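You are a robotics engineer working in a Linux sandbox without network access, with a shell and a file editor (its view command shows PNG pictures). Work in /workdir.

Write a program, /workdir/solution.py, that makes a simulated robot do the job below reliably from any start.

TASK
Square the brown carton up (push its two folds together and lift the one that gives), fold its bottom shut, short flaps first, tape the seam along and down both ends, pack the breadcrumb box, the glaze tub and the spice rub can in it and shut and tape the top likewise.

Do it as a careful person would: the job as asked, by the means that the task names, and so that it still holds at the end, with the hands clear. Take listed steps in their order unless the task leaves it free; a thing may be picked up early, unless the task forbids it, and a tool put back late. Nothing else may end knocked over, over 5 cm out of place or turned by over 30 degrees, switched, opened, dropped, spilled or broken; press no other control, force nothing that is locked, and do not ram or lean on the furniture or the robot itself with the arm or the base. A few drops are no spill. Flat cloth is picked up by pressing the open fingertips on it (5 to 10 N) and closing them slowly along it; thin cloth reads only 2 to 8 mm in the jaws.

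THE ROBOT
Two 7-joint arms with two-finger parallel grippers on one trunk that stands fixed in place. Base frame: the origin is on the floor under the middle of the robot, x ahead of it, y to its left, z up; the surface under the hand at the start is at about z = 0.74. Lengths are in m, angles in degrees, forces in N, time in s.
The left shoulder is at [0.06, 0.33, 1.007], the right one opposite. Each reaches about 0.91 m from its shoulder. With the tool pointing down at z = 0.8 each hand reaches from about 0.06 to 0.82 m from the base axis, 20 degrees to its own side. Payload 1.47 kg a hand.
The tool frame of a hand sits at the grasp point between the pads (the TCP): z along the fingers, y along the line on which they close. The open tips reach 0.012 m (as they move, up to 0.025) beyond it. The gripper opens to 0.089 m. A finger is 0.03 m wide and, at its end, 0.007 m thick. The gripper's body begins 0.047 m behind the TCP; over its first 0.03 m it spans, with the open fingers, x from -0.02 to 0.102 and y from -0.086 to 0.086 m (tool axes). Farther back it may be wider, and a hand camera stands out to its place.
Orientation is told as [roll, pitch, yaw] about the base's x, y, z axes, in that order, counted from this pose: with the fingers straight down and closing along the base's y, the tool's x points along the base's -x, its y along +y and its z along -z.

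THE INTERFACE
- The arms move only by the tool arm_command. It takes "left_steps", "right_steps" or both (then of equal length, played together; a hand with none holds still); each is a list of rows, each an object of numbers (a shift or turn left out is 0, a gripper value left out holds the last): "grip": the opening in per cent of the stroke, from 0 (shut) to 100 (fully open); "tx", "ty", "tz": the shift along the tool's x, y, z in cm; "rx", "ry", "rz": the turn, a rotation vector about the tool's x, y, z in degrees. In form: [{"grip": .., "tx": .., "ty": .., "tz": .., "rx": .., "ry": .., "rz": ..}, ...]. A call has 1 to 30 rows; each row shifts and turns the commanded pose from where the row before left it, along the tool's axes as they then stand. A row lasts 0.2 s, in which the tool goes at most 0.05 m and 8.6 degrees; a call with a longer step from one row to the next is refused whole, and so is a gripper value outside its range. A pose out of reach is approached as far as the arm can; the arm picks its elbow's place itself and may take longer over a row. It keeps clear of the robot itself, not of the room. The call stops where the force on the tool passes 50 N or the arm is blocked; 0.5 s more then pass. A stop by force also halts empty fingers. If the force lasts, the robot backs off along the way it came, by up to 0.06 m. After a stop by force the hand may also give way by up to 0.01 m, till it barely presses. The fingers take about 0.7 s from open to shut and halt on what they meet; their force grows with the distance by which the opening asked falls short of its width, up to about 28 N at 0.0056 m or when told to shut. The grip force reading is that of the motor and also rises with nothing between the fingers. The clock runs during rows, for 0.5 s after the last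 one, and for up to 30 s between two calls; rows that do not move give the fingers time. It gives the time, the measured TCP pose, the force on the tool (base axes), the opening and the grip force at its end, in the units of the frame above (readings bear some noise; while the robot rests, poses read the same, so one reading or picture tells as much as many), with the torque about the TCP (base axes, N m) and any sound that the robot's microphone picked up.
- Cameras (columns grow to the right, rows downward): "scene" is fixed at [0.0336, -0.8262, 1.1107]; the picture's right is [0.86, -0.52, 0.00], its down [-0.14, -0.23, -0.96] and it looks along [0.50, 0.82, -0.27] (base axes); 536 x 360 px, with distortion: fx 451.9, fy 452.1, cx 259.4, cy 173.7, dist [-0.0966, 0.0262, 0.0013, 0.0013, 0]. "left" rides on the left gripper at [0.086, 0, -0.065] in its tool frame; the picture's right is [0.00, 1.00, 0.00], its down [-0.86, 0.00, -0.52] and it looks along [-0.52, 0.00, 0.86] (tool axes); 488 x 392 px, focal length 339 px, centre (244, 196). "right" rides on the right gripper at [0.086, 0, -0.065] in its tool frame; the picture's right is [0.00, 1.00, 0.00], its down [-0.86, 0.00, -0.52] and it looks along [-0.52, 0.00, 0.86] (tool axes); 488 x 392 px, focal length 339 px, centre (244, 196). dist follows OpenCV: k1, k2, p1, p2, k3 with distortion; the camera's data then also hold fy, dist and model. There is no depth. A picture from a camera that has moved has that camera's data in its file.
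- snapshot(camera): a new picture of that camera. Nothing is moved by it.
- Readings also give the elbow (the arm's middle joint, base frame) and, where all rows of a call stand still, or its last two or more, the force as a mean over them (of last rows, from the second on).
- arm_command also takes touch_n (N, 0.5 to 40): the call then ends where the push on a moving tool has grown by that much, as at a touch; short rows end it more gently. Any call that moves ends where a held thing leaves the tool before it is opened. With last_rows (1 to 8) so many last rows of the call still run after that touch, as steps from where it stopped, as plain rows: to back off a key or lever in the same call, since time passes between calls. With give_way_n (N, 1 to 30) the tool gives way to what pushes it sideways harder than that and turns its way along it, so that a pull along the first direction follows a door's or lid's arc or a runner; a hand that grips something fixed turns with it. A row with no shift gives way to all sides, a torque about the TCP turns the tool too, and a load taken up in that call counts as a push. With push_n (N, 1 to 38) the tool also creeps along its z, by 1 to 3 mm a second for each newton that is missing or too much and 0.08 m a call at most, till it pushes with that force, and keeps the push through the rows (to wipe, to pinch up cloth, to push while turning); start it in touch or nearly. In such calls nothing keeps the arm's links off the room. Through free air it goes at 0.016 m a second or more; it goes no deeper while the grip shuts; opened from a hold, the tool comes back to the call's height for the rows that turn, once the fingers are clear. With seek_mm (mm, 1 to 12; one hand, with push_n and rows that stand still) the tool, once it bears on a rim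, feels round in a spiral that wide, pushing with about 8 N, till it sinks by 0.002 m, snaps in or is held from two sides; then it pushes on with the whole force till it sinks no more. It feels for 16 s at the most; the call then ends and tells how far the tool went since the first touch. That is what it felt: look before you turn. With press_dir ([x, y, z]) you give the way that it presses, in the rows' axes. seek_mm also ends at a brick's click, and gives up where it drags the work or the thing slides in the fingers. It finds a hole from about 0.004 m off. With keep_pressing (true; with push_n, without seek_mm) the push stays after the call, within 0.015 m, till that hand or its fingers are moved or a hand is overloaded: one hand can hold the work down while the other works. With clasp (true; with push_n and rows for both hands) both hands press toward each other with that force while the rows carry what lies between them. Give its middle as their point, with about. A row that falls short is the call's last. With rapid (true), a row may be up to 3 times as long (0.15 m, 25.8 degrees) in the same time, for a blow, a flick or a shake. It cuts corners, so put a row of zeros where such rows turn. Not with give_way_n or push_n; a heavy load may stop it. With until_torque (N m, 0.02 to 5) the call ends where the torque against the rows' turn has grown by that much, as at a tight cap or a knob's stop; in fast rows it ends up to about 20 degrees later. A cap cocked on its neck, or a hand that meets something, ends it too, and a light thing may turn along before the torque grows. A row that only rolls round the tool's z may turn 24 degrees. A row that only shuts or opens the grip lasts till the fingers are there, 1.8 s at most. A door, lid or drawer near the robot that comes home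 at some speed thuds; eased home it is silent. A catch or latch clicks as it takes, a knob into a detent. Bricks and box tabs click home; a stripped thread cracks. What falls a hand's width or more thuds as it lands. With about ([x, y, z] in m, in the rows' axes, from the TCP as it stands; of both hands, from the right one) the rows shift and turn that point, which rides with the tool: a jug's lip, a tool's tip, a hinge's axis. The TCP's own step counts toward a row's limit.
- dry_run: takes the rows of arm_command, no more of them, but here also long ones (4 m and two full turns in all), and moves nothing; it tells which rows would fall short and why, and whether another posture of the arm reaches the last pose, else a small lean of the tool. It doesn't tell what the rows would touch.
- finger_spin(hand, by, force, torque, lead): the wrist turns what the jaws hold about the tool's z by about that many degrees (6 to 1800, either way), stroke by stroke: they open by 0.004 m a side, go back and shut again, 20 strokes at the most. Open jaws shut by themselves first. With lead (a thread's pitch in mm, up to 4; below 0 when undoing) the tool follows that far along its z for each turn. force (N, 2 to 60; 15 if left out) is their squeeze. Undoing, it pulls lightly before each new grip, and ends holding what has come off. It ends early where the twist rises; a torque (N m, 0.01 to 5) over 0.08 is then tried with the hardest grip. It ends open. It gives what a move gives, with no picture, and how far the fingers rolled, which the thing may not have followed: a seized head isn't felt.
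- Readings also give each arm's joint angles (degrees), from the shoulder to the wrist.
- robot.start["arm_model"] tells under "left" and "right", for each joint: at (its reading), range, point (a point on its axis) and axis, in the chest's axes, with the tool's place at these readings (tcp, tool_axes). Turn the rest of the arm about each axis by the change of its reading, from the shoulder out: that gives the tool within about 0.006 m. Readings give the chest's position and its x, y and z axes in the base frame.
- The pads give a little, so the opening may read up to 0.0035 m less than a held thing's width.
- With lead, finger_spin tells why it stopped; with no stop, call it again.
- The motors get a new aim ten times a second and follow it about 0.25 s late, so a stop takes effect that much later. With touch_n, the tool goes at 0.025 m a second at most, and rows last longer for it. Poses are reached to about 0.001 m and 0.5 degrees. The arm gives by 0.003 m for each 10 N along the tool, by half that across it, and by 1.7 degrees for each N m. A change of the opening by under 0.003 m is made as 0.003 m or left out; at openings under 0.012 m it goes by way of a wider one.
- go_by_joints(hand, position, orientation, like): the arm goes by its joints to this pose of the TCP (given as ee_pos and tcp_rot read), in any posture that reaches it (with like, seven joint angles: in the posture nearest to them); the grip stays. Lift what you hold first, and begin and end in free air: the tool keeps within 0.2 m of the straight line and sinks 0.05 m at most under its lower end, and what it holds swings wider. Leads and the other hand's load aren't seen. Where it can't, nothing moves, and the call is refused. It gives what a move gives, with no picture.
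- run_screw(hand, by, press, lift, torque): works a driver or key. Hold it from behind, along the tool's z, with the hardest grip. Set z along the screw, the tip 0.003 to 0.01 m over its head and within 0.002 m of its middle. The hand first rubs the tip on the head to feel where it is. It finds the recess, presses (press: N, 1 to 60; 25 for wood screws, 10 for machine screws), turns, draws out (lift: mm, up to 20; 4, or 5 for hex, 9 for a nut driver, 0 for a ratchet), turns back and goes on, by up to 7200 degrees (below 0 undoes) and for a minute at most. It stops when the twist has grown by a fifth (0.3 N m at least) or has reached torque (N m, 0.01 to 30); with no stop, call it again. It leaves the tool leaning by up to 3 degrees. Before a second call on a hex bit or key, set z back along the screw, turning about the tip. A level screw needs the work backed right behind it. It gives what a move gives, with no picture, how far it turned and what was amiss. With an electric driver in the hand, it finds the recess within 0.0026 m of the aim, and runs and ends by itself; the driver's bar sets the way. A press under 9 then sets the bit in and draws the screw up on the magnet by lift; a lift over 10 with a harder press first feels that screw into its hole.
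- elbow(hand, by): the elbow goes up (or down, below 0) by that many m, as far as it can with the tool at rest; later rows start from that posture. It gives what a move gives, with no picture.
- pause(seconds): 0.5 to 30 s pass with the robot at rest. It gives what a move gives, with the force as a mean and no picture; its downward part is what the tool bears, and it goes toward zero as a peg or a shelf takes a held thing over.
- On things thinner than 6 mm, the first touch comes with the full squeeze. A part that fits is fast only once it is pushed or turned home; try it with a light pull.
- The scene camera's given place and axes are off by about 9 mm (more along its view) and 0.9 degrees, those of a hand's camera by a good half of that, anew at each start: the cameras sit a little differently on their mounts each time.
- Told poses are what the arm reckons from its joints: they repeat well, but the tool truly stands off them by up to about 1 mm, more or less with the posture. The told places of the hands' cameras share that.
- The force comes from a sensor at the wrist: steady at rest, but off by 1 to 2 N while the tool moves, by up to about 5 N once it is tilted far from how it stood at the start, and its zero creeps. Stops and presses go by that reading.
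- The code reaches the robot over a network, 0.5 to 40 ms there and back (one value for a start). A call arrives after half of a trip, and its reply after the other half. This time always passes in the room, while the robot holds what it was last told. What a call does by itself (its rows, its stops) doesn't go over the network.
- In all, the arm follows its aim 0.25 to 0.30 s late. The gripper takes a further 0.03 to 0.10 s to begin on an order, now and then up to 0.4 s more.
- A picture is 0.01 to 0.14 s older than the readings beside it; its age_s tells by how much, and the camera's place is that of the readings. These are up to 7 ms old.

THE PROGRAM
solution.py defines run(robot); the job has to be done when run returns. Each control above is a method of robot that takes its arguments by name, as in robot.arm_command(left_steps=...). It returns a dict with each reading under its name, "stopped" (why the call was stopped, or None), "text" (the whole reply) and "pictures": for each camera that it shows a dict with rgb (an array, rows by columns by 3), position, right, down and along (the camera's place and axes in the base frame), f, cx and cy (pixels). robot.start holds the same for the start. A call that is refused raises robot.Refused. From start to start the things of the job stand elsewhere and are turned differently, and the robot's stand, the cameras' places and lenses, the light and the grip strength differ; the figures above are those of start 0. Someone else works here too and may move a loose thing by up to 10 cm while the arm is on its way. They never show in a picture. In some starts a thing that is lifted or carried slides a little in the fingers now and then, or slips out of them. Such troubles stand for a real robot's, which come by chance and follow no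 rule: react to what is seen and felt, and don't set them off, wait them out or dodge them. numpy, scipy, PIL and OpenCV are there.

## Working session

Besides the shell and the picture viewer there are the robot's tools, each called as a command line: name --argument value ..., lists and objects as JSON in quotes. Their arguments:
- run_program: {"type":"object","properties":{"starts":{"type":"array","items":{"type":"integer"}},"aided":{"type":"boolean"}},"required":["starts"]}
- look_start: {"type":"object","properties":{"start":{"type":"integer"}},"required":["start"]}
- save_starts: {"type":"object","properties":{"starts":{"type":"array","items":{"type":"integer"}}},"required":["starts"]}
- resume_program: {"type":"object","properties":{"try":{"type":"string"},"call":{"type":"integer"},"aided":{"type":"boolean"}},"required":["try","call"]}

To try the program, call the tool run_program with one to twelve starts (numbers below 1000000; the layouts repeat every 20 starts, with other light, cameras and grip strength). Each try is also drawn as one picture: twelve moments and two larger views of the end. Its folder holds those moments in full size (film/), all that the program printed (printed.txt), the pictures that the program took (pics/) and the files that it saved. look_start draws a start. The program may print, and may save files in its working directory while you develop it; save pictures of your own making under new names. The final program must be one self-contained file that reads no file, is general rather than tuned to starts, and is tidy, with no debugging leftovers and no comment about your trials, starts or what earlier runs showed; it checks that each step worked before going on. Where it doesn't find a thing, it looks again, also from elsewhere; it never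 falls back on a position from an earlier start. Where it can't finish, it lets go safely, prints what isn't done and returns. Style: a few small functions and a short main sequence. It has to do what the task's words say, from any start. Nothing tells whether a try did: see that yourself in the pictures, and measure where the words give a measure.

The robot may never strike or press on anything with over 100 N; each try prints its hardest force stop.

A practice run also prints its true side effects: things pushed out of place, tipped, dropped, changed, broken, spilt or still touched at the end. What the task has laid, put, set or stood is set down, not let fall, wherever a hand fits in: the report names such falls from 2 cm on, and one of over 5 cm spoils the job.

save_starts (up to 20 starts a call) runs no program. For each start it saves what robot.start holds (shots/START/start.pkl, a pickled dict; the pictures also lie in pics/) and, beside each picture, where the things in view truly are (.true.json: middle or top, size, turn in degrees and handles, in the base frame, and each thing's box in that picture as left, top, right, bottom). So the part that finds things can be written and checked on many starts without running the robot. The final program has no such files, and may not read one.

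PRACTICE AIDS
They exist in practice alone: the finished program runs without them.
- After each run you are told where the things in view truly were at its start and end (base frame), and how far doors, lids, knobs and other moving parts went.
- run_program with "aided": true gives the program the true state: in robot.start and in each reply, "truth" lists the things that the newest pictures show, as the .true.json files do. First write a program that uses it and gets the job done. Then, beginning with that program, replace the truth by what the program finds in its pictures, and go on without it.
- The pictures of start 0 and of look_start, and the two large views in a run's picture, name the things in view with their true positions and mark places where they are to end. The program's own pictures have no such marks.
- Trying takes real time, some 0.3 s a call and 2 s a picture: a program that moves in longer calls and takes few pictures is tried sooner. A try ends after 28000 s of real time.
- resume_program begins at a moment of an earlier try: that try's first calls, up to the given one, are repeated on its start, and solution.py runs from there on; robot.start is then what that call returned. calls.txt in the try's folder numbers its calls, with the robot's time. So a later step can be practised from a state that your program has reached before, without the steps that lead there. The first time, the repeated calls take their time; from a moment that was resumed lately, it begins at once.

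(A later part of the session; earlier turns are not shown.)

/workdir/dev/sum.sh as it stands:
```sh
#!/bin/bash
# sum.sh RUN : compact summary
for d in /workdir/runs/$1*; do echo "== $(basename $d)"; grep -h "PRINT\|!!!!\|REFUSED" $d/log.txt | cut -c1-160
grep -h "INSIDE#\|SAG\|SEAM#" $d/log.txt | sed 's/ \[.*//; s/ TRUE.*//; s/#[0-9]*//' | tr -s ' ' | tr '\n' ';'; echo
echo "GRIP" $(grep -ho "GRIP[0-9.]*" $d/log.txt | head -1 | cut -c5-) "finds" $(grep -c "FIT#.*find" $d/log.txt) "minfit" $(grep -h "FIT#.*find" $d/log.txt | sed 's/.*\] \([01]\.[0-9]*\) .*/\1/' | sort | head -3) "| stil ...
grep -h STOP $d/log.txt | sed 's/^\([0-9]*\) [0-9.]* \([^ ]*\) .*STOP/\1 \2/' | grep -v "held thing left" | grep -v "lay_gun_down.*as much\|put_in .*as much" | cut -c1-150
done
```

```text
truly, at the start (base frame, m): brown carton middle [0.42, -0.078, 0.742], turned -77.0 degrees; breadcrumb box middle [0.414, 0.238, 0.76], turned -94.0 degrees; brown carton inside top [0.377, -0.088, 0.818], turned -77.0 degrees; glaze tub middle [0.397, 0.092, 0.761], turned -76.0 degrees; spice rub can middle [0.599, 0.102, 0.758], turned -159.0 degrees; brown carton back wall middle [0.455, -0.224, 0.751], turned to 178.0 degrees (shut 90.0, open 0.0); brown carton back bottom flap middle [0.368, -0.244, 0.751], turned to 0.0 degrees (shut 90.0, open 0.0); brown carton right wall middle [0.462, -0.253, 0.744], turned to 2.0 degrees (shut 90.0, open 0.0); brown carton right bottom flap middle [0.379, -0.272, 0.744], turned to -0.0 degrees (shut 90.0, open 0.0); brown carton back top flap middle [0.541, -0.203, 0.751], turned to 0.0 degrees (shut 90.0, open 0.0); brown carton right top flap middle [0.544, -0.234, 0.744], turned to -0.0 degrees (shut 90.0, open 0.0); brown carton front bottom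 flap middle [0.334, -0.098, 0.742], turned to 0.0 degrees (shut 90.0, open 0.0); brown carton left wall middle [0.414, -0.048, 0.748], turned to 2.0 degrees (shut 90.0, open 0.0); brown carton left bottom flap middle [0.331, -0.068, 0.748], turned to 0.0 degrees (shut 90.0, open 0.0); brown carton front top flap middle [0.507, -0.057, 0.742], turned to 0.0 degrees (shut 90.0, open 0.0); brown carton left top flap middle [0.496, -0.029, 0.748], turned to 0.0 degrees (shut 90.0, open 0.0)
truly, at the end (base frame, m): brown carton middle [0.507, -0.187, 0.792], turned -170.0 degrees; brown carton front top flap middle [0.501, -0.149, 0.843], turned to 90.2 degrees (shut 90.0, open 0.0); brown carton right top flap middle [0.423, -0.122, 0.839], turned to 89.9 degrees (shut 90.0, open 0.0); brown carton left top flap middle [0.559, -0.101, 0.839], turned to 89.9 degrees (shut 90.0, open 0.0); red tape gun middle [0.517, -0.462, 0.769], turned -7.0 degrees; brown carton back top flap middle [0.481, -0.074, 0.843], turned to 90.2 degrees (shut 90.0, open 0.0); brown carton right wall middle [0.386, -0.13, 0.792], turned to 87.5 degrees (shut 90.0, open 0.0); brown carton front bottom flap middle [0.501, -0.149, 0.742], turned to 90.0 degrees (shut 90.0, open 0.0); brown carton left wall middle [0.596, -0.093, 0.792], turned to 87.5 degrees (shut 90.0, open 0.0); brown carton back wall middle [0.475, -0.036, 0.792], turned to 92.5 degrees (shut 90.0, open 0.0); carton leaflet middle [0.799, -0.118, 0.873], turned -82.0 degrees
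truly, parts that move: brown carton back wall turns from 90 (shut) to 0 (open) degrees: 178 at the start, 45 to 178 on the way, 92.5 at the end; brown carton back bottom flap turns from 90 (shut) to 0 (open) degrees: 0 at the start, -2.1 to 90.3 on the way, 90 at the end; brown carton right wall turns from 90 (shut) to 0 (open) degrees: 2 at the start, 2 to 135 on the way, 87.5 at the end; brown carton right bottom flap turns from 90 (shut) to 0 (open) degrees: -0 at the start, -0 to 136.1 on the way, 89.7 at the end; brown carton back top flap turns from 90 (shut) to 0 (open) degrees: 0 at the start, -44.6 to 90.3 on the way, 90.2 at the end; brown carton right top flap turns from 90 (shut) to 0 (open) degrees: -0 at the start, -0 to 124.2 on the way, 89.9 at the end; brown carton front bottom flap turns from 90 (shut) to 0 (open) degrees: 0 at the start, 0 to 90.3 on the way, 90 at the end; brown carton left wall turns from 90 (shut) to 0 (open) degrees: 2 at the start, 2 to 135.1 on the way, 87.5 at the end

start 4: the program ran to its end; ended at 934 s after 529 calls; force stops 0; side effects: none; picture: runs/068_start4/film.png
truly, at the start (base frame, m): breadcrumb box middle [0.52, 0.402, 0.76], turned 174.0 degrees; brown carton inside top [0.377, 0.046, 0.818], turned -96.0 degrees; glaze tub middle [0.533, 0.195, 0.761], turned 77.0 degrees; spice rub can middle [0.377, 0.39, 0.758], turned 138.0 degrees; brown carton left top flap middle [0.509, 0.063, 0.748], turned to 0.0 degrees (shut 90.0, open 0.0); brown carton front top flap middle [0.509, 0.033, 0.742], turned to 0.0 degrees (shut 90.0, open 0.0); brown carton left wall middle [0.424, 0.072, 0.748], turned to 2.0 degrees (shut 90.0, open 0.0); brown carton back top flap middle [0.494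, -0.116, 0.751], turned to 0.0 degrees (shut 90.0, open 0.0); brown carton back wall middle [0.406, -0.107, 0.751], turned to 178.0 degrees (shut 90.0, open 0.0); brown carton left bottom flap middle [0.34, 0.08, 0.748], turned to 0.0 degrees (shut 90.0, open 0.0); brown carton front bottom flap middle [0.333, 0.051, 0.742], turned to 0.0 degrees (shut 90.0, open 0.0); brown carton back bottom flap middle [0.318, -0.098, 0.751], turned to 0.0 degrees (shut 90.0, open 0.0); carton leaflet middle [0.795, -0.094, 0.873], turned -91.0 degrees
truly, at the end (base frame, m): brown carton middle [0.501, -0.186, 0.792], turned -170.0 degrees; brown carton front top flap middle [0.495, -0.148, 0.843], turned to 90.2 degrees (shut 90.0, open 0.0); red tape gun middle [0.528, -0.399, 0.769], turned 0.0 degrees; brown carton right top flap middle [0.417, -0.121, 0.839], turned to 89.9 degrees (shut 90.0, open 0.0); brown carton left top flap middle [0.553, -0.1, 0.839], turned to 89.9 degrees (shut 90.0, open 0.0); brown carton back top flap middle [0.476, -0.073, 0.843], turned to 90.2 degrees (shut 90.0, open 0.0); brown carton right wall middle [0.38, -0.129, 0.792], turned to 87.5 degrees (shut 90.0, open 0.0); brown carton left wall middle [0.59, -0.092, 0.792], turned to 87.5 degrees (shut 90.0, open 0.0); brown carton back wall middle [0.469, -0.035, 0.792], turned to 92.5 degrees (shut 90.0, open 0.0)
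truly, parts that move: brown carton left top flap turns from 90 (shut) to 0 (open) degrees: 0 at the start, 0 to 122.2 on the way, 89.9 at the end; brown carton front top flap turns from 90 (shut) to 0 (open) degrees: 0 at the start, -42.1 to 90.3 on the way, 90.2 at the end; brown carton left wall turns from 90 (shut) to 0 (open) degrees: 2 at the start, 2 to 135.1 on the way, 87.5 at the end; brown carton back top flap turns from 90 (shut) to 0 (open) degrees: 0 at the start, -43.9 to 90.3 on the way, 90.2 at the end; brown carton back wall turns from 90 (shut) to 0 (open) degrees: 178 at the start, 45 to 178 on the way, 92.5 at the end; brown carton left bottom flap turns from 90 (shut) to 0 (open) degrees: 0 at the start, 0 to 130.9 on the way, 89.7 at the end; brown carton front bottom flap turns from 90 (shut) to 0 (open) degrees: 0 at the start, 0 to 90.3 on the way, 90 at the end; brown carton back bottom flap turns from 90 (shut) to 0 (open) degrees: 0 at the start, -2.1 to 90.3 on the way, 90 at the end

start 26: the program ran to its end; ended at 974 s after 540 calls; force stops 0; side effects: none; picture: runs/068_start26/film.png
truly, at the start (base frame, m): brown carton middle [0.486, -0.054, 0.742], turned -78.0 degrees; breadcrumb box middle [0.473, 0.236, 0.76], turned -7.0 degrees; brown carton inside top [0.442, -0.064, 0.818], turned -78.0 degrees; glaze tub middle [0.356, 0.104, 0.761], turned -39.0 degrees; spice rub can middle [0.574, 0.254, 0.758], turned 149.0 degrees; brown carton back bottom flap middle [0.431, -0.22, 0.751], turned to 0.0 degrees (shut 90.0, open 0.0); brown carton front bottom flap middle [0.399, -0.073, 0.742], turned to 0.0 degrees (shut 90.0, open 0.0); brown carton back wall middle [0.518, -0.201, 0.751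], turned to 178.0 degrees (shut 90.0, open 0.0); brown carton left bottom flap middle [0.397, -0.043, 0.748], turned to 0.0 degrees (shut 90.0, open 0.0); brown carton left wall middle [0.479, -0.025, 0.748], turned to 2.0 degrees (shut 90.0, open 0.0); brown carton right bottom flap middle [0.441, -0.248, 0.744], turned to -0.0 degrees (shut 90.0, open 0.0); brown carton back top flap middle [0.605, -0.182, 0.751], turned to 0.0 degrees (shut 90.0, open 0.0); brown carton front top flap middle [0.573, -0.035, 0.742], turned to 0.0 degrees (shut 90.0, open 0.0); brown carton left top flap middle [0.562, -0.007, 0.748], turned to 0.0 degrees (shut 90.0, open 0.0); brown carton right top flap middle [0.607, -0.212, 0.744], turned to -0.0 degrees (shut 90.0, open 0.0); carton leaflet middle [0.756, -0.155, 0.873], turned -89.0 degrees
truly, at the end (base frame, m): brown carton middle [0.467, -0.176, 0.792], turned -166.0 degrees; brown carton front top flap middle [0.458, -0.139, 0.843], turned to 90.2 degrees (shut 90.0, open 0.0); red tape gun middle [0.458, -0.414, 0.769], turned 19.0 degrees; brown carton left top flap middle [0.513, -0.087, 0.839], turned to 89.9 degrees (shut 90.0, open 0.0); brown carton right top flap middle [0.378, -0.117, 0.839], turned to 89.9 degrees (shut 90.0, open 0.0); brown carton back top flap middle [0.433, -0.065, 0.843], turned to 90.2 degrees (shut 90.0, open 0.0); brown carton right wall middle [0.342, -0.127, 0.792], turned to 87.5 degrees (shut 90.0, open 0.0); brown carton left wall middle [0.549, -0.076, 0.792], turned to 87.5 degrees (shut 90.0, open 0.0); carton leaflet middle [0.756, -0.155, 0.873], turned -89.0 degrees; brown carton back wall middle [0.424, -0.028, 0.792], turned to 92.5 degrees (shut 90.0, open 0.0)
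truly, parts that move: brown carton back bottom flap turns from 90 (shut) to 0 (open) degrees: 0 at the start, -2.1 to 90.3 on the way, 90 at the end; brown carton front bottom flap turns from 90 (shut) to 0 (open) degrees: 0 at the start, 0 to 90.3 on the way, 90 at the end; brown carton back wall turns from 90 (shut) to 0 (open) degrees: 178 at the start, 45 to 178 on the way, 92.5 at the end; brown carton left bottom flap turns from 90 (shut) to 0 (open) degrees: 0 at the start, 0 to 125.5 on the way, 89.7 at the end; brown carton left wall turns from 90 (shut) to 0 (open) degrees: 2 at the start, 2 to 135.1 on the way, 87.5 at the end; brown carton right bottom flap turns from 90 (shut) to 0 (open) degrees: -0 at the start, -0 to 144.4 on the way, 89.7 at the end; brown carton back top flap turns from 90 (shut) to 0 (open) degrees: 0 at the start, -46.5 to 90.3 on the way, 90.2 at the end; brown carton front top flap turns from 90 (shut) to 0 (open) degrees: 0 at the start, -45.4 to 90.3 on the way, 90.2 at the end
```

```bash
cd /workdir && dev/sum.sh 068 | cut -c1-220 | head -120
```

```text
== 068_start26
 SEAM 0.234; SAG 2.5; INSIDE 327 327 0 0; INSIDE 148 313 148 0; INSIDE 101 399 149 101; SEAM 0.238; SAG -0.5;
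GRIP 25.0 finds 19 minfit 0.33 0.88 0.88 | still 0.59 0.66 0.70 | leant 0 DEV 0 STRAIN 6
== 068_start4
 SEAM 0.218; SAG -0.5; INSIDE 305 305 0 0; INSIDE 149 328 149 0; INSIDE 104 387 149 104; SEAM 0.238; SAG -0.5;
GRIP 25.2 finds 17 minfit 0.92 0.92 0.93 | still 0.61 0.68 0.71 | leant 0 DEV 0 STRAIN
== 068_start52
 SEAM 0.247; SAG -0.5; INSIDE 259 259 0 0; INSIDE 147 257 147 0; INSIDE 109 312 150 109; SEAM 0.219; SAG -0.5;
GRIP 25.8 finds 22 minfit 0.88 0.88 0.88 | still 0.66 0.71 0.72 | leant 0 DEV 0 STRAIN
== 068_start53
!!!! Trouble('the left hand fell short of its aim') 
PRINT Trying to spread the top's long flaps: the left hand fell short of its aim.
!!!! Trouble('the left hand fell short of its aim') 
PRINT Trying to spread the top's long flaps: the left hand fell short of its aim.
!!!! Trouble('the left arm has no posture for its next path') 
PRINT Trying to spread the top's long flaps: the left arm has no posture for its next path.
!!!! Trouble('the hands did not get to the carton') 
PRINT Trying to spread the top's long flaps: the hands did not get to the carton.
!!!! Trouble('the hands did not get to the carton') 
PRINT Trying to spread the top's long flaps: the hands did not get to the carton.
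PRINT Not done: spread the top's long flaps; pack the breadcrumb box; pack the glaze tub; pack the spice rub can; raise the top's long flaps; fold the top's sho
 SEAM 0.248; SAG -0.5;
GRIP 25.5 finds 37 minfit 0.38 0.39 0.39 | still 0.00 0.00 0.00 | leant 0 DEV 4 STRAIN
== 068_start54
 SEAM 0.216; SAG -0.5; INSIDE 299 299 0 0; INSIDE 147 301 147 0; INSIDE 104 426 146 104; SEAM 0.246; SAG 0.0;
GRIP 25.1 finds 16 minfit 0.90 0.92 0.92 | still 0.62 0.75 0.75 | leant 0 DEV 0 STRAIN
== 068_start55
 SEAM 0.203; SAG -0.5; INSIDE 270 270 0 0; INSIDE 148 285 148 0; INSIDE 104 334 150 104; SEAM 0.245; SAG -0.5;
GRIP 24.9 finds 18 minfit 0.91 0.91 0.92 | still 0.59 0.59 0.70 | leant 0 DEV 0 STRAIN
== 068_start56
 SEAM 0.216; SAG 5.5; INSIDE 325 325 0 0; INSIDE 152 295 152 0; INSIDE 106 400 152 106; SEAM 0.200; SAG 4.5;
GRIP 24.2 finds 27 minfit 0.26 0.44 0.58 | still 0.47 0.63 0.66 | leant 0 DEV 0 STRAIN 10
== 068_start57
!!!! Trouble('the glaze tub was not found') 
PRINT Trying to pack the glaze tub: the glaze tub was not found.
PRINT Broke off: the glaze tub was not found.
!!!! Trouble('the spice rub can is not in the carton') 
PRINT Trying to pack the spice rub can: the spice rub can is not in the carton.
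PRINT Broke off: the spice rub can was not found.
!!!! Trouble('the carton was not found') 
PRINT Trying to fold the top's short flaps: the carton was not found.
 SEAM 0.214; SAG -0.5; INSIDE 331 331 0 0; INSIDE 0 0 0 0; INSIDE 154 336 154 0; INSIDE 0 0 0 0; INSIDE 74 353 150 74; SEAM 0.245; SAG 0.5;
GRIP 24.2 finds 73 minfit 0.00 0.00 0.00 | still 0.35 0.54 0.60 | leant 0 DEV 0 STRAIN
== 068_start58
!!!! Trouble('a thing slipped out of the right hand') 
PRINT Trying to tape the bottom: a thing slipped out of the right hand.
!!!! Trouble('the tape gun was not found') 
PRINT Trying to tape the bottom: the tape gun was not found.
!!!! Trouble('the tape gun was not found') 
PRINT Trying to tape the bottom: the tape gun was not found.
!!!! Trouble('the tape gun was not found') 
PRINT Trying to tape the bottom: the tape gun was not found.
!!!! Trouble('the tape gun was not found') 
PRINT Trying to tape the bottom: the tape gun was not found.
PRINT Not done: tape the bottom; put the tape gun back; lay the carton over; stand it top up; spread the top's long flaps; pack the breadcrumb box; pack the gla
 SEAM 0.221;
GRIP 17.4 finds 23 minfit 0.00 0.00 0.00 | still 0.73 0.75 0.75 | leant 0 DEV 0 STRAIN
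== 068_start59
 SEAM 0.208; SAG 1.5; INSIDE 305 305 0 0; INSIDE 142 327 142 0; INSIDE 98 400 138 98; SEAM 0.234; SAG 1.0;
GRIP 17.6 finds 22 minfit 0.86 0.87 0.87 | still 0.38 0.52 0.58 | leant 0 DEV 1 STRAIN
== 068_start62
PRINT Broke off: a thing slipped out of the left hand.
!!!! Trouble('the breadcrumb box is not in the carton') 
PRINT Trying to pack the breadcrumb box: the breadcrumb box is not in the carton.
 SEAM 0.250; SAG -0.5; INSIDE 0 0 0 0; INSIDE 257 257 0 0; INSIDE 143 288 143 0; INSIDE 102 404 143 102; SEAM 0.245; SAG -0.5;
GRIP 25.2 finds 19 minfit 0.90 0.93 0.93 | still 0.64 0.69 0.73 | leant 0 DEV 3 STRAIN 7
== 068_start63
 SEAM 0.202; SAG -0.5; INSIDE 288 288 0 0; INSIDE 145 286 145 0; INSIDE 102 348 148 102; SEAM 0.246; SAG 3.5;
GRIP 25.1 finds 16 minfit 0.91 0.93 0.94 | still 0.63 0.69 0.74 | leant 0 DEV 0 STRAIN
```

```bash
cd /workdir && wc -l src/*.py && ls runs | tail -20 && ls dev
```

```text
   90 src/1_base.py
  294 src/2_arms.py
   99 src/3_camera.py
  192 src/4_vision.py
  186 src/5_scene.py
  199 src/6_paths.py
  457 src/7_steps.py
   22 src/8_main.py
 1539 total
064_start50
064_start51
065_start50
066_start19
066_start44
066_start47
067_start19
067_start44
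068_start26
068_start4
068_start52
068_start53
068_start54
068_start55
068_start56
068_start57
068_start58
068_start59
068_start62
068_start63
cal_test.py
cam.py
col_test.py
crop.py
e1.py
e10.py
e11.py
e12.py
e13.py
e14.py
e15.py
e16.py
e17.py
e18.py
e2.py
e3.py
e4.py
e5.py
e6.py
e7.py
e8.py
e9.py
ed.py
fake.py
fit_test.py
fold.py
go.py
gun.py
insp.py
kin.py
last.sh
layouts.py
lg.sh
lib0.py
mk.sh
plan0.py
rl.py
s.sh
scan1.py
scan2.py
scan3.py
scan4.py
scan5.py
scan6.py
scan7.py
scan8.py
scanlib.py
sheet.py
src.py
sum.sh
t_fits.py
t_like.py
t_post.py
t_seam.py
t_survey.py
t_wrist.py
tail.py
tl.py
x1.py
```

```bash
cd /workdir && cat src/1_base.py src/2_arms.py
```

```text
"""Squares a flat carton, tapes its bottom, packs three goods in it and tapes its top."""
import itertools
from collections import Counter
from contextlib import contextmanager
from typing import NamedTuple

import cv2
import numpy as np
from scipy.optimize import least_squares, minimize
from scipy.spatial.transform import Rotation

X, Y, Z = np.eye(3)
HANDS = ("left", "right")
SIDE = {"left": 1, "right": -1}
TOOL_DOWN = np.diag([-1.0, 1.0, -1.0])
TABLE = 0.74
CRUISE = 1.08           # height at which the hands pass over everything
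TIP = 0.0244            # reach of the shut fingertips beyond the TCP
FINGER = 0.015          # half the width of a finger
STROKE = 0.089
ATTEMPTS = 5


class Trouble(Exception):
    """A step did not work out."""


# ---------------------------------------------------------------- geometry

def vec(*values):
    return np.array(values, float)


def unit(v):
    return v / np.linalg.norm(v)


def turn(axis, degrees):
    return Rotation.from_rotvec(unit(axis) * degrees, degrees=True).as_matrix()


def toward(a, b, degrees):
    """The direction a, swung by an angle toward the direction b across it."""
    return a * np.cos(np.radians(degrees)) + b * np.sin(np.radians(degrees))


def frame(z, x):
    """Tool axes with the fingers along z and the camera on the side of x."""
    z = unit(z)
    x = unit(x - z * (x @ z))
    return np.column_stack([x, np.cross(z, x), z])


def ramp(value, start, end):
    return float(np.clip((value - start) / (end - start), 0, 1))


class Pose(NamedTuple):
    p: np.ndarray
    R: np.ndarray

    def moved(self, shift):
        return Pose(self.p + shift, self.R)

    def at_height(self, z):
        return Pose(vec(*self.p[:2], z), self.R)

    def turn_to(self, other):
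        return Rotation.from_matrix(self.R.T @ other.R).as_rotvec(degrees=True)

    def blend(self, other, k):
        part = Rotation.from_rotvec(self.turn_to(other) * k, degrees=True).as_matrix()
        return Pose(self.p + (other.p - self.p) * k, self.R @ part)

    def steps_to(self, other, step, degrees=8):
        return max(1, int(np.ceil(max(np.linalg.norm(other.p - self.p) / step,
                                      np.linalg.norm(self.turn_to(other)) / degrees))))

    def line_to(self, other, count):
        return [self.blend(other, (i + 1) / count) for i in range(count)]


def backed(pose, distance):
    return pose.moved(-distance * pose.R[:, 2])


def tool_at(point, R, offset):
    """The pose that puts a point given in the tool frame at a place."""
    return Pose(point - R @ offset, R)


# ---------------------------------------------------------------- arms

MOST_STRAIN = 30
POLE = vec(-0.11, 0)        # stands on the robot's stand, behind the arms
PARKED = Pose(vec(0.5, 0.28, 1.25), frame(-Z, -Y))      # the left hand, out of the right one's way


class Arm:
    """Kinematics of one arm, used to pick a posture that suits a whole path."""

    def __init__(self, start, hand):
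        model, chest = start["arm_model"][hand], np.array(start["chest position"])
        self.side = SIDE[hand]
        self.zero = np.array(model["at"])
        self.low, self.high = np.array(model["range"]).T
        self.points = np.array(model["point"]) + chest
        self.axes = [unit(np.array(axis)) for axis in model["axis"]]
        self.skews = [np.cross(np.eye(3), axis) for axis in self.axes]
        self.tool = Pose(np.array(model["tcp"]) + chest,
                         Rotation.from_matrix(np.array(model["tool_axes"]).T).as_matrix())
        self.wall = max(0.48, (self.points[3] + 0.1 * self.axes[3])[1] + 0.05)     # the wall on the left is no nearer

    def forward(self, joints):
        """The tool's pose, and a point on each joint's axis with its direction."""
        R, shift, points, axes = np.eye(3), np.zeros(3), [], []
        for axis, point, skew, angle in zip(self.axes, self.points, self.skews, np.radians(joints - self.zero)):
            points.append(R @ point + shift)
            axes.append(R @ axis)
            part = np.eye(3) + np.sin(angle) * skew + (1 - np.cos(angle)) * skew @ skew
            shift, R = shift + R @ (point - part @ point), R @ part
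        return Pose(R @ self.tool.p + shift, R @ self.tool.R), np.array(points), np.array(axes)

    def solve(self, goal, joints, stride=0.07):
        """The joints that the arm would settle in at a pose, or None."""
        for _ in range(30):
            pose, points, axes = self.forward(joints)
            error = np.r_[goal.p - pose.p, 0.3 * pose.R @ np.radians(pose.turn_to(goal))]
            if np.linalg.norm(error) < 3e-4:
                return joints
            J = np.vstack([np.cross(axes, pose.p - points).T, 0.3 * axes.T])
            change = J.T @ np.linalg.solve(J @ J.T + 1e-5 * np.eye(6), error)
            joints = np.clip(joints + np.degrees(change) * min(1, stride / np.abs(change).max()), self.low, self.high)
        return None

    def strain(self, joints):
        """Grows near joint limits, in awkward postures and near the wall, the pole or the other shoulder."""
        _, points, axes = self.forward(joints)
        elbow, housing = points[3], points[3] + 0.1 * axes[3]
        forearm = np.vstack([housing, points[5] + self.side * np.outer((0.15, 0.25, 0.34), axes[4])])
        excess = [*(22 - np.minimum(joints - self.low, self.high - joints)) / 7,
                  (abs(joints[2]) - 55 - abs(joints[1]) / 2) / 18,
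                  (35 - joints[3]) / 10, (joints[3] - 155) / (4 if self.side > 0 else 12),
                  (28 - joints[5]) / 8,
                  (1.2 - elbow[2]) / 0.1, (0.27 - self.side * elbow[1]) / 0.06,
                  (housing[1] + 0.085 - self.wall) / 0.009,
                  (0.16 - np.linalg.norm(forearm[:, :2] - POLE, axis=1).min()) / 0.014,
                  (0.225 - np.linalg.norm(points[5:, :2] - points[0, :2] * (1, -1), axis=1).min()) / 0.008]
        return float(np.sum(np.maximum(excess, 0) ** 2))

    def path_strain(self, joints, path, enough):
        """The most strain on a path from a posture at its start; endless once it is more than enough."""
        poses, worst = path[:1], 0
        for pose in path[1:]:
            if poses[-1].steps_to(pose, 0.02, 6) > 1 or pose is path[-1]:
                poses += poses[-1].line_to(pose, poses[-1].steps_to(pose, 0.05, 12))
        for pose in poses:
            joints = self.solve(pose, joints)
            worst = np.inf if joints is None else max(worst, self.strain(joints))
            if worst > enough:
                return np.inf
        return worst

    def legs(self, start, end):
        """Postures that lead from one to another while the tool stays near the straight line."""
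        a, b, middle = (self.forward(joints)[0].p for joints in (start, end, (start + end) / 2))
        count = int(np.sqrt(np.linalg.norm(middle - (a + b) / 2) / 0.05)) + 1
        legs = []
        for k in np.arange(1, count) / count:
            joints = start + (end - start) * k
            for _ in range(6):
                pose, points, axes = self.forward(joints)
                J = np.cross(axes, pose.p - points).T
                joints = joints + 0.7 * np.degrees(np.linalg.pinv(J) @ (a + (b - a) * k - pose.p))
            legs.append(joints)
        return legs + [end]

    def swing_strain(self, start, end):
        stops = [start] + self.legs(start, end)
        on_way = stops[1:-1] + [(a + b) / 2 for a, b in zip(stops, stops[1:])]
        return max(0, max(map(self.strain, on_way)) - self.strain(start)) / 2 + np.abs(end - start).max() / 400

    def postures(self, path, now):
        """Postures at a path's first pose as (strain, joints), the easiest first."""
        dx, dy, _ = path[0].p - self.points[0]
        heading = -self.side * np.degrees(np.arctan2(dy, dx))
        seeds = [now] + [vec(heading - swivel, 15, swivel, 120, 0, 60, roll)
                         for swivel in (0, 15, 30, -15, 45, -30, 60, -45, 80, -65, 100) for roll in (0, -110, 110)]
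        found, least = [], MOST_STRAIN
        for joints in (self.solve(path[0], seed, 0.4) for seed in seeds):
            if joints is not None and all(np.abs(joints - other).max() > 5 for _, other in found):
                strain = self.path_strain(joints, path, least + 2)
                found.append((strain + self.swing_strain(now, joints) if strain < np.inf else strain, joints))
                least = min(least, found[-1][0])
        return sorted((item for item in found if item[0] < MOST_STRAIN), key=lambda item: item[0])


class Hands:
    """Both hands: keeps the last readings and turns paths of poses into rows."""

    def __init__(self, robot):
        self.robot = robot
        self.arms = {hand: Arm(robot.start, hand) for hand in HANDS}
        self.reading = robot.start
        self.aim = {hand: self.pose(hand) for hand in HANDS}
        self.clear = dict.fromkeys(HANDS, CRUISE)       # the height from which a hand is free to leave
        self.carrying = {}          # the least opening at which a hand still has its load
        self.holding_down = set()
        self.heard = Counter()

    @property
    def free(self):
        return [hand for hand in HANDS if hand not in self.carrying and hand not in self.holding_down]

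    def pose(self, hand):
        R = Rotation.from_euler("xyz", self.reading[hand + "_tcp_rot"], degrees=True).as_matrix()
        return Pose(np.array(self.reading[hand + "_ee_pos"]), R @ TOOL_DOWN)

    def force(self, hand):
        return np.array(self.reading[hand + "_wrist_force"])

    def width(self, hand):
        return self.reading[hand + "_grip_width"]

    def joints(self, hand):
        return np.array(self.reading[hand + "_joint angles"])

    def note(self, reply, aims=()):
        """Takes in a call's reply and checks the loads; gives why the call was stopped."""
        self.reading, stop = reply, reply["stopped"] or ""
        self.heard.update(reply["text"].partition("heard: ")[2].partition("\n")[0].split(", "))
        self.aim.update({hand: self.pose(hand) for hand in HANDS} if stop else aims)
        for hand, least in list(self.carrying.items()):
            if self.width(hand) < least:
                del self.carrying[hand]
                raise Trouble(f"a thing slipped out of the {hand} hand")
        if stop and "as much as was asked" not in stop and "held thing left" not in stop:
            raise Trouble(f"the arm was stopped: {stop}")
        return stop

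    def rows(self, hand, poses, grip):
        rows = []
        for a, b in zip([self.aim[hand]] + poses, poses):
            values = np.r_[100 * a.R.T @ (b.p - a.p), a.turn_to(b)]
            rows.append(dict(zip(("tx", "ty", "tz", "rx", "ry", "rz"), map(float, values))))
            if grip is not None:
                rows[-1]["grip"] = float(grip[hand] if isinstance(grip, dict) else grip)
        return rows

    def sample(self, paths, step):
        """Cuts paths into rows, so that the hands reach their waypoints together."""
        poses = {hand: [self.aim[hand]] for hand in paths}
        for i in range(max(map(len, paths.values()), default=0)):
            goals = {hand: path[min(i, len(path) - 1)] for hand, path in paths.items()}
            count = max(poses[hand][-1].steps_to(goal, step) for hand, goal in goals.items())
            for hand, goal in goals.items():
                poses[hand] += poses[hand][-1].line_to(goal, count)
        return part(poses, 1)

    def move(self, paths, step=0.045, grip=None, **options):
        """Follows {hand: waypoints}; tells whether an asked-for touch ended the move."""
        todo = self.sample(paths, step)
        pushes = {hand: [self.aim[hand]] for hand in self.holding_down - set(paths)}
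        while any(todo.values()):
            batch = part(todo, 0, 30)
            steps = {hand + "_steps": self.rows(hand, poses, grip) for hand, poses in batch.items()}
            stop = self.note(self.robot.arm_command(**steps, **options), {hand: batch[hand][-1] for hand in batch})
            if stop:
                self.move(pushes)       # a stop also ends the push of a hand that stands still
            if "as much as was asked" in stop:
                return True
            if stop:        # fingers that leave a pressed flap count as losing a thing: go on from there
                gaps = [[self.aim[hand].steps_to(pose, 0.001, 0.5) for pose in batch[hand]] for hand in batch]
                todo = self.sample(part(todo, int(np.argmin(np.sum(gaps, axis=0)))), step * 1.05)
            else:
                todo = part(todo, 30)
                self.check_arrival(paths)
        return False

    def check_arrival(self, hands):
        for hand in hands:
            if f"{hand} hand out of reach" in self.reading["text"]:
                wanted, self.aim[hand] = self.aim[hand], self.pose(hand)
                if wanted.steps_to(self.aim[hand], 0.015, 5) > 1:
                    raise Trouble(f"the {hand} hand fell short of its aim")

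    def wait(self, seconds):
        self.note(self.robot.pause(seconds=seconds))

    def shift(self, hand, by, **options):
        return self.move({hand: [self.aim[hand].moved(by)]}, **options)

    def take(self, hand, least, most):
        """Shuts the fingers and checks that they hold something of the right width."""
        self.shift(hand, 0, grip=0)
        if not least <= self.width(hand) <= most:
            self.release(hand, 0.025)
            raise Trouble(f"the {hand} hand did not get hold")
        self.carrying[hand] = least

    def release(self, hand, by):
        self.carrying.pop(hand, None)
        self.shift(hand, 0, grip=100 * min(1, (self.width(hand) + by) / STROKE))

    def press(self, hand, direction, newtons, reach, free=None, give=0.0004):
        """Creeps along a direction until the hand pushes that much harder than when free, or its load pries it open."""
        start, free = self.aim[hand].p, self.force(hand) if free is None else free
        pried = self.width(hand) + (0.0006 if hand in self.carrying else STROKE)
        while (missing := newtons - (free - self.force(hand)) @ direction) > 0.5 and self.width(hand) < pried:
            if (self.aim[hand].p - start) @ direction > reach:
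                raise Trouble(f"the {hand} hand felt nothing to press on")
            self.shift(hand, direction * np.clip(missing * give, 0.001, 0.002 + 2.5 * give))

    def let_go(self):
        """Sets down what is carried and takes both hands away."""
        for hand in list(self.carrying):
            self.move({hand: [self.aim[hand].at_height(TABLE + 0.03)]}, touch_n=4)
            self.release(hand, 0.012)
        self.holding_down.clear()
        low = [hand for hand in HANDS if self.aim[hand].p[2] < self.clear[hand] - 0.01]
        try:
            self.move({hand: [backed(self.aim[hand], 0.03)] for hand in low}, step=0.015)
            self.withdraw()
        except Trouble:     # the way up is barred
            self.move({hand: [aside(hand, pose)] for hand, pose in self.aim.items()}, touch_n=10)

    def withdraw(self):
        """Takes the free hands straight up and over to their own sides."""
        self.move({hand: [pose.at_height(max(self.clear[hand], pose.p[2])), aside(hand, pose)]
                   for hand, pose in self.aim.items()
                   if hand in self.free and np.linalg.norm(aside(hand, pose).p - pose.p) > 0.01})

    def swing(self, hand, path):
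        """Goes by the joints to a path's first pose, in the posture that suits the whole path."""
        arm = self.arms[hand]
        for strain, joints in arm.postures(path, self.joints(hand))[:6]:
            try:
                for leg in arm.legs(self.joints(hand), joints):
                    self.go_by_joints(hand, arm.forward(leg)[0], leg)
            except self.robot.Refused:
                continue
            if arm.path_strain(self.joints(hand), path, strain + 3) < np.inf:       # it may end in another posture
                return
        raise Trouble(f"the {hand} arm has no posture for its next path")

    def go_by_joints(self, hand, pose, joints):
        angles = Rotation.from_matrix(pose.R @ TOOL_DOWN).as_euler("xyz", degrees=True)
        self.reading = self.robot.go_by_joints(hand=hand, position=pose.p.tolist(),
                                               orientation=angles.tolist(), like=joints.tolist())
        if self.note(self.reading, {hand: self.pose(hand)}):
            raise Trouble(f"the {hand} arm was stopped on its way")

    def effort(self, hand, path):
        postures = self.arms[hand].postures(round_trip(hand, path), self.joints(hand))
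        return postures[0][0] if postures else np.inf

    def ready(self, paths, grip=None):
        """Brings hands from above to the first poses of their paths."""
        self.withdraw()
        if "left" in set(self.free) - set(paths):
            if max(pose.p[1] for pose in paths["right"]) > self.aim["left"].p[1] - 0.22:
                self.swing("left", [PARKED])
        trips = {hand: round_trip(hand, path) for hand, path in paths.items()}
        for hand, trip in trips.items():
            self.swing(hand, trip)
            self.clear[hand] = trip[1].p[2]
        self.move(part(trips, 1, 3), grip=grip)


def part(paths, start, stop=None):
    return {hand: path[start:stop] for hand, path in paths.items()}


def aside(hand, pose):
    """A pose at cruising height, with the fingers turned down, that leaves the middle to the other hand."""
    y = np.clip(pose.p[1], 0.03, 0.28) if hand == "left" else min(pose.p[1], -0.33)
    upright = Rotation.align_vectors([-Z], [pose.R[:, 2]])[0].as_matrix()
    return Pose(vec(np.clip(pose.p[0], 0.42, 0.5), y, max(CRUISE, pose.p[2])), upright @ pose.R)


def round_trip(hand, path):
    """A path with the ways to it and from it, at the height of its higher end."""
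    entering, leaving = (pose.at_height(max(path[0].p[2], path[-1].p[2])) for pose in (path[0], path[-1]))
    return [aside(hand, entering), entering, *path, leaving, aside(hand, leaving)]
```

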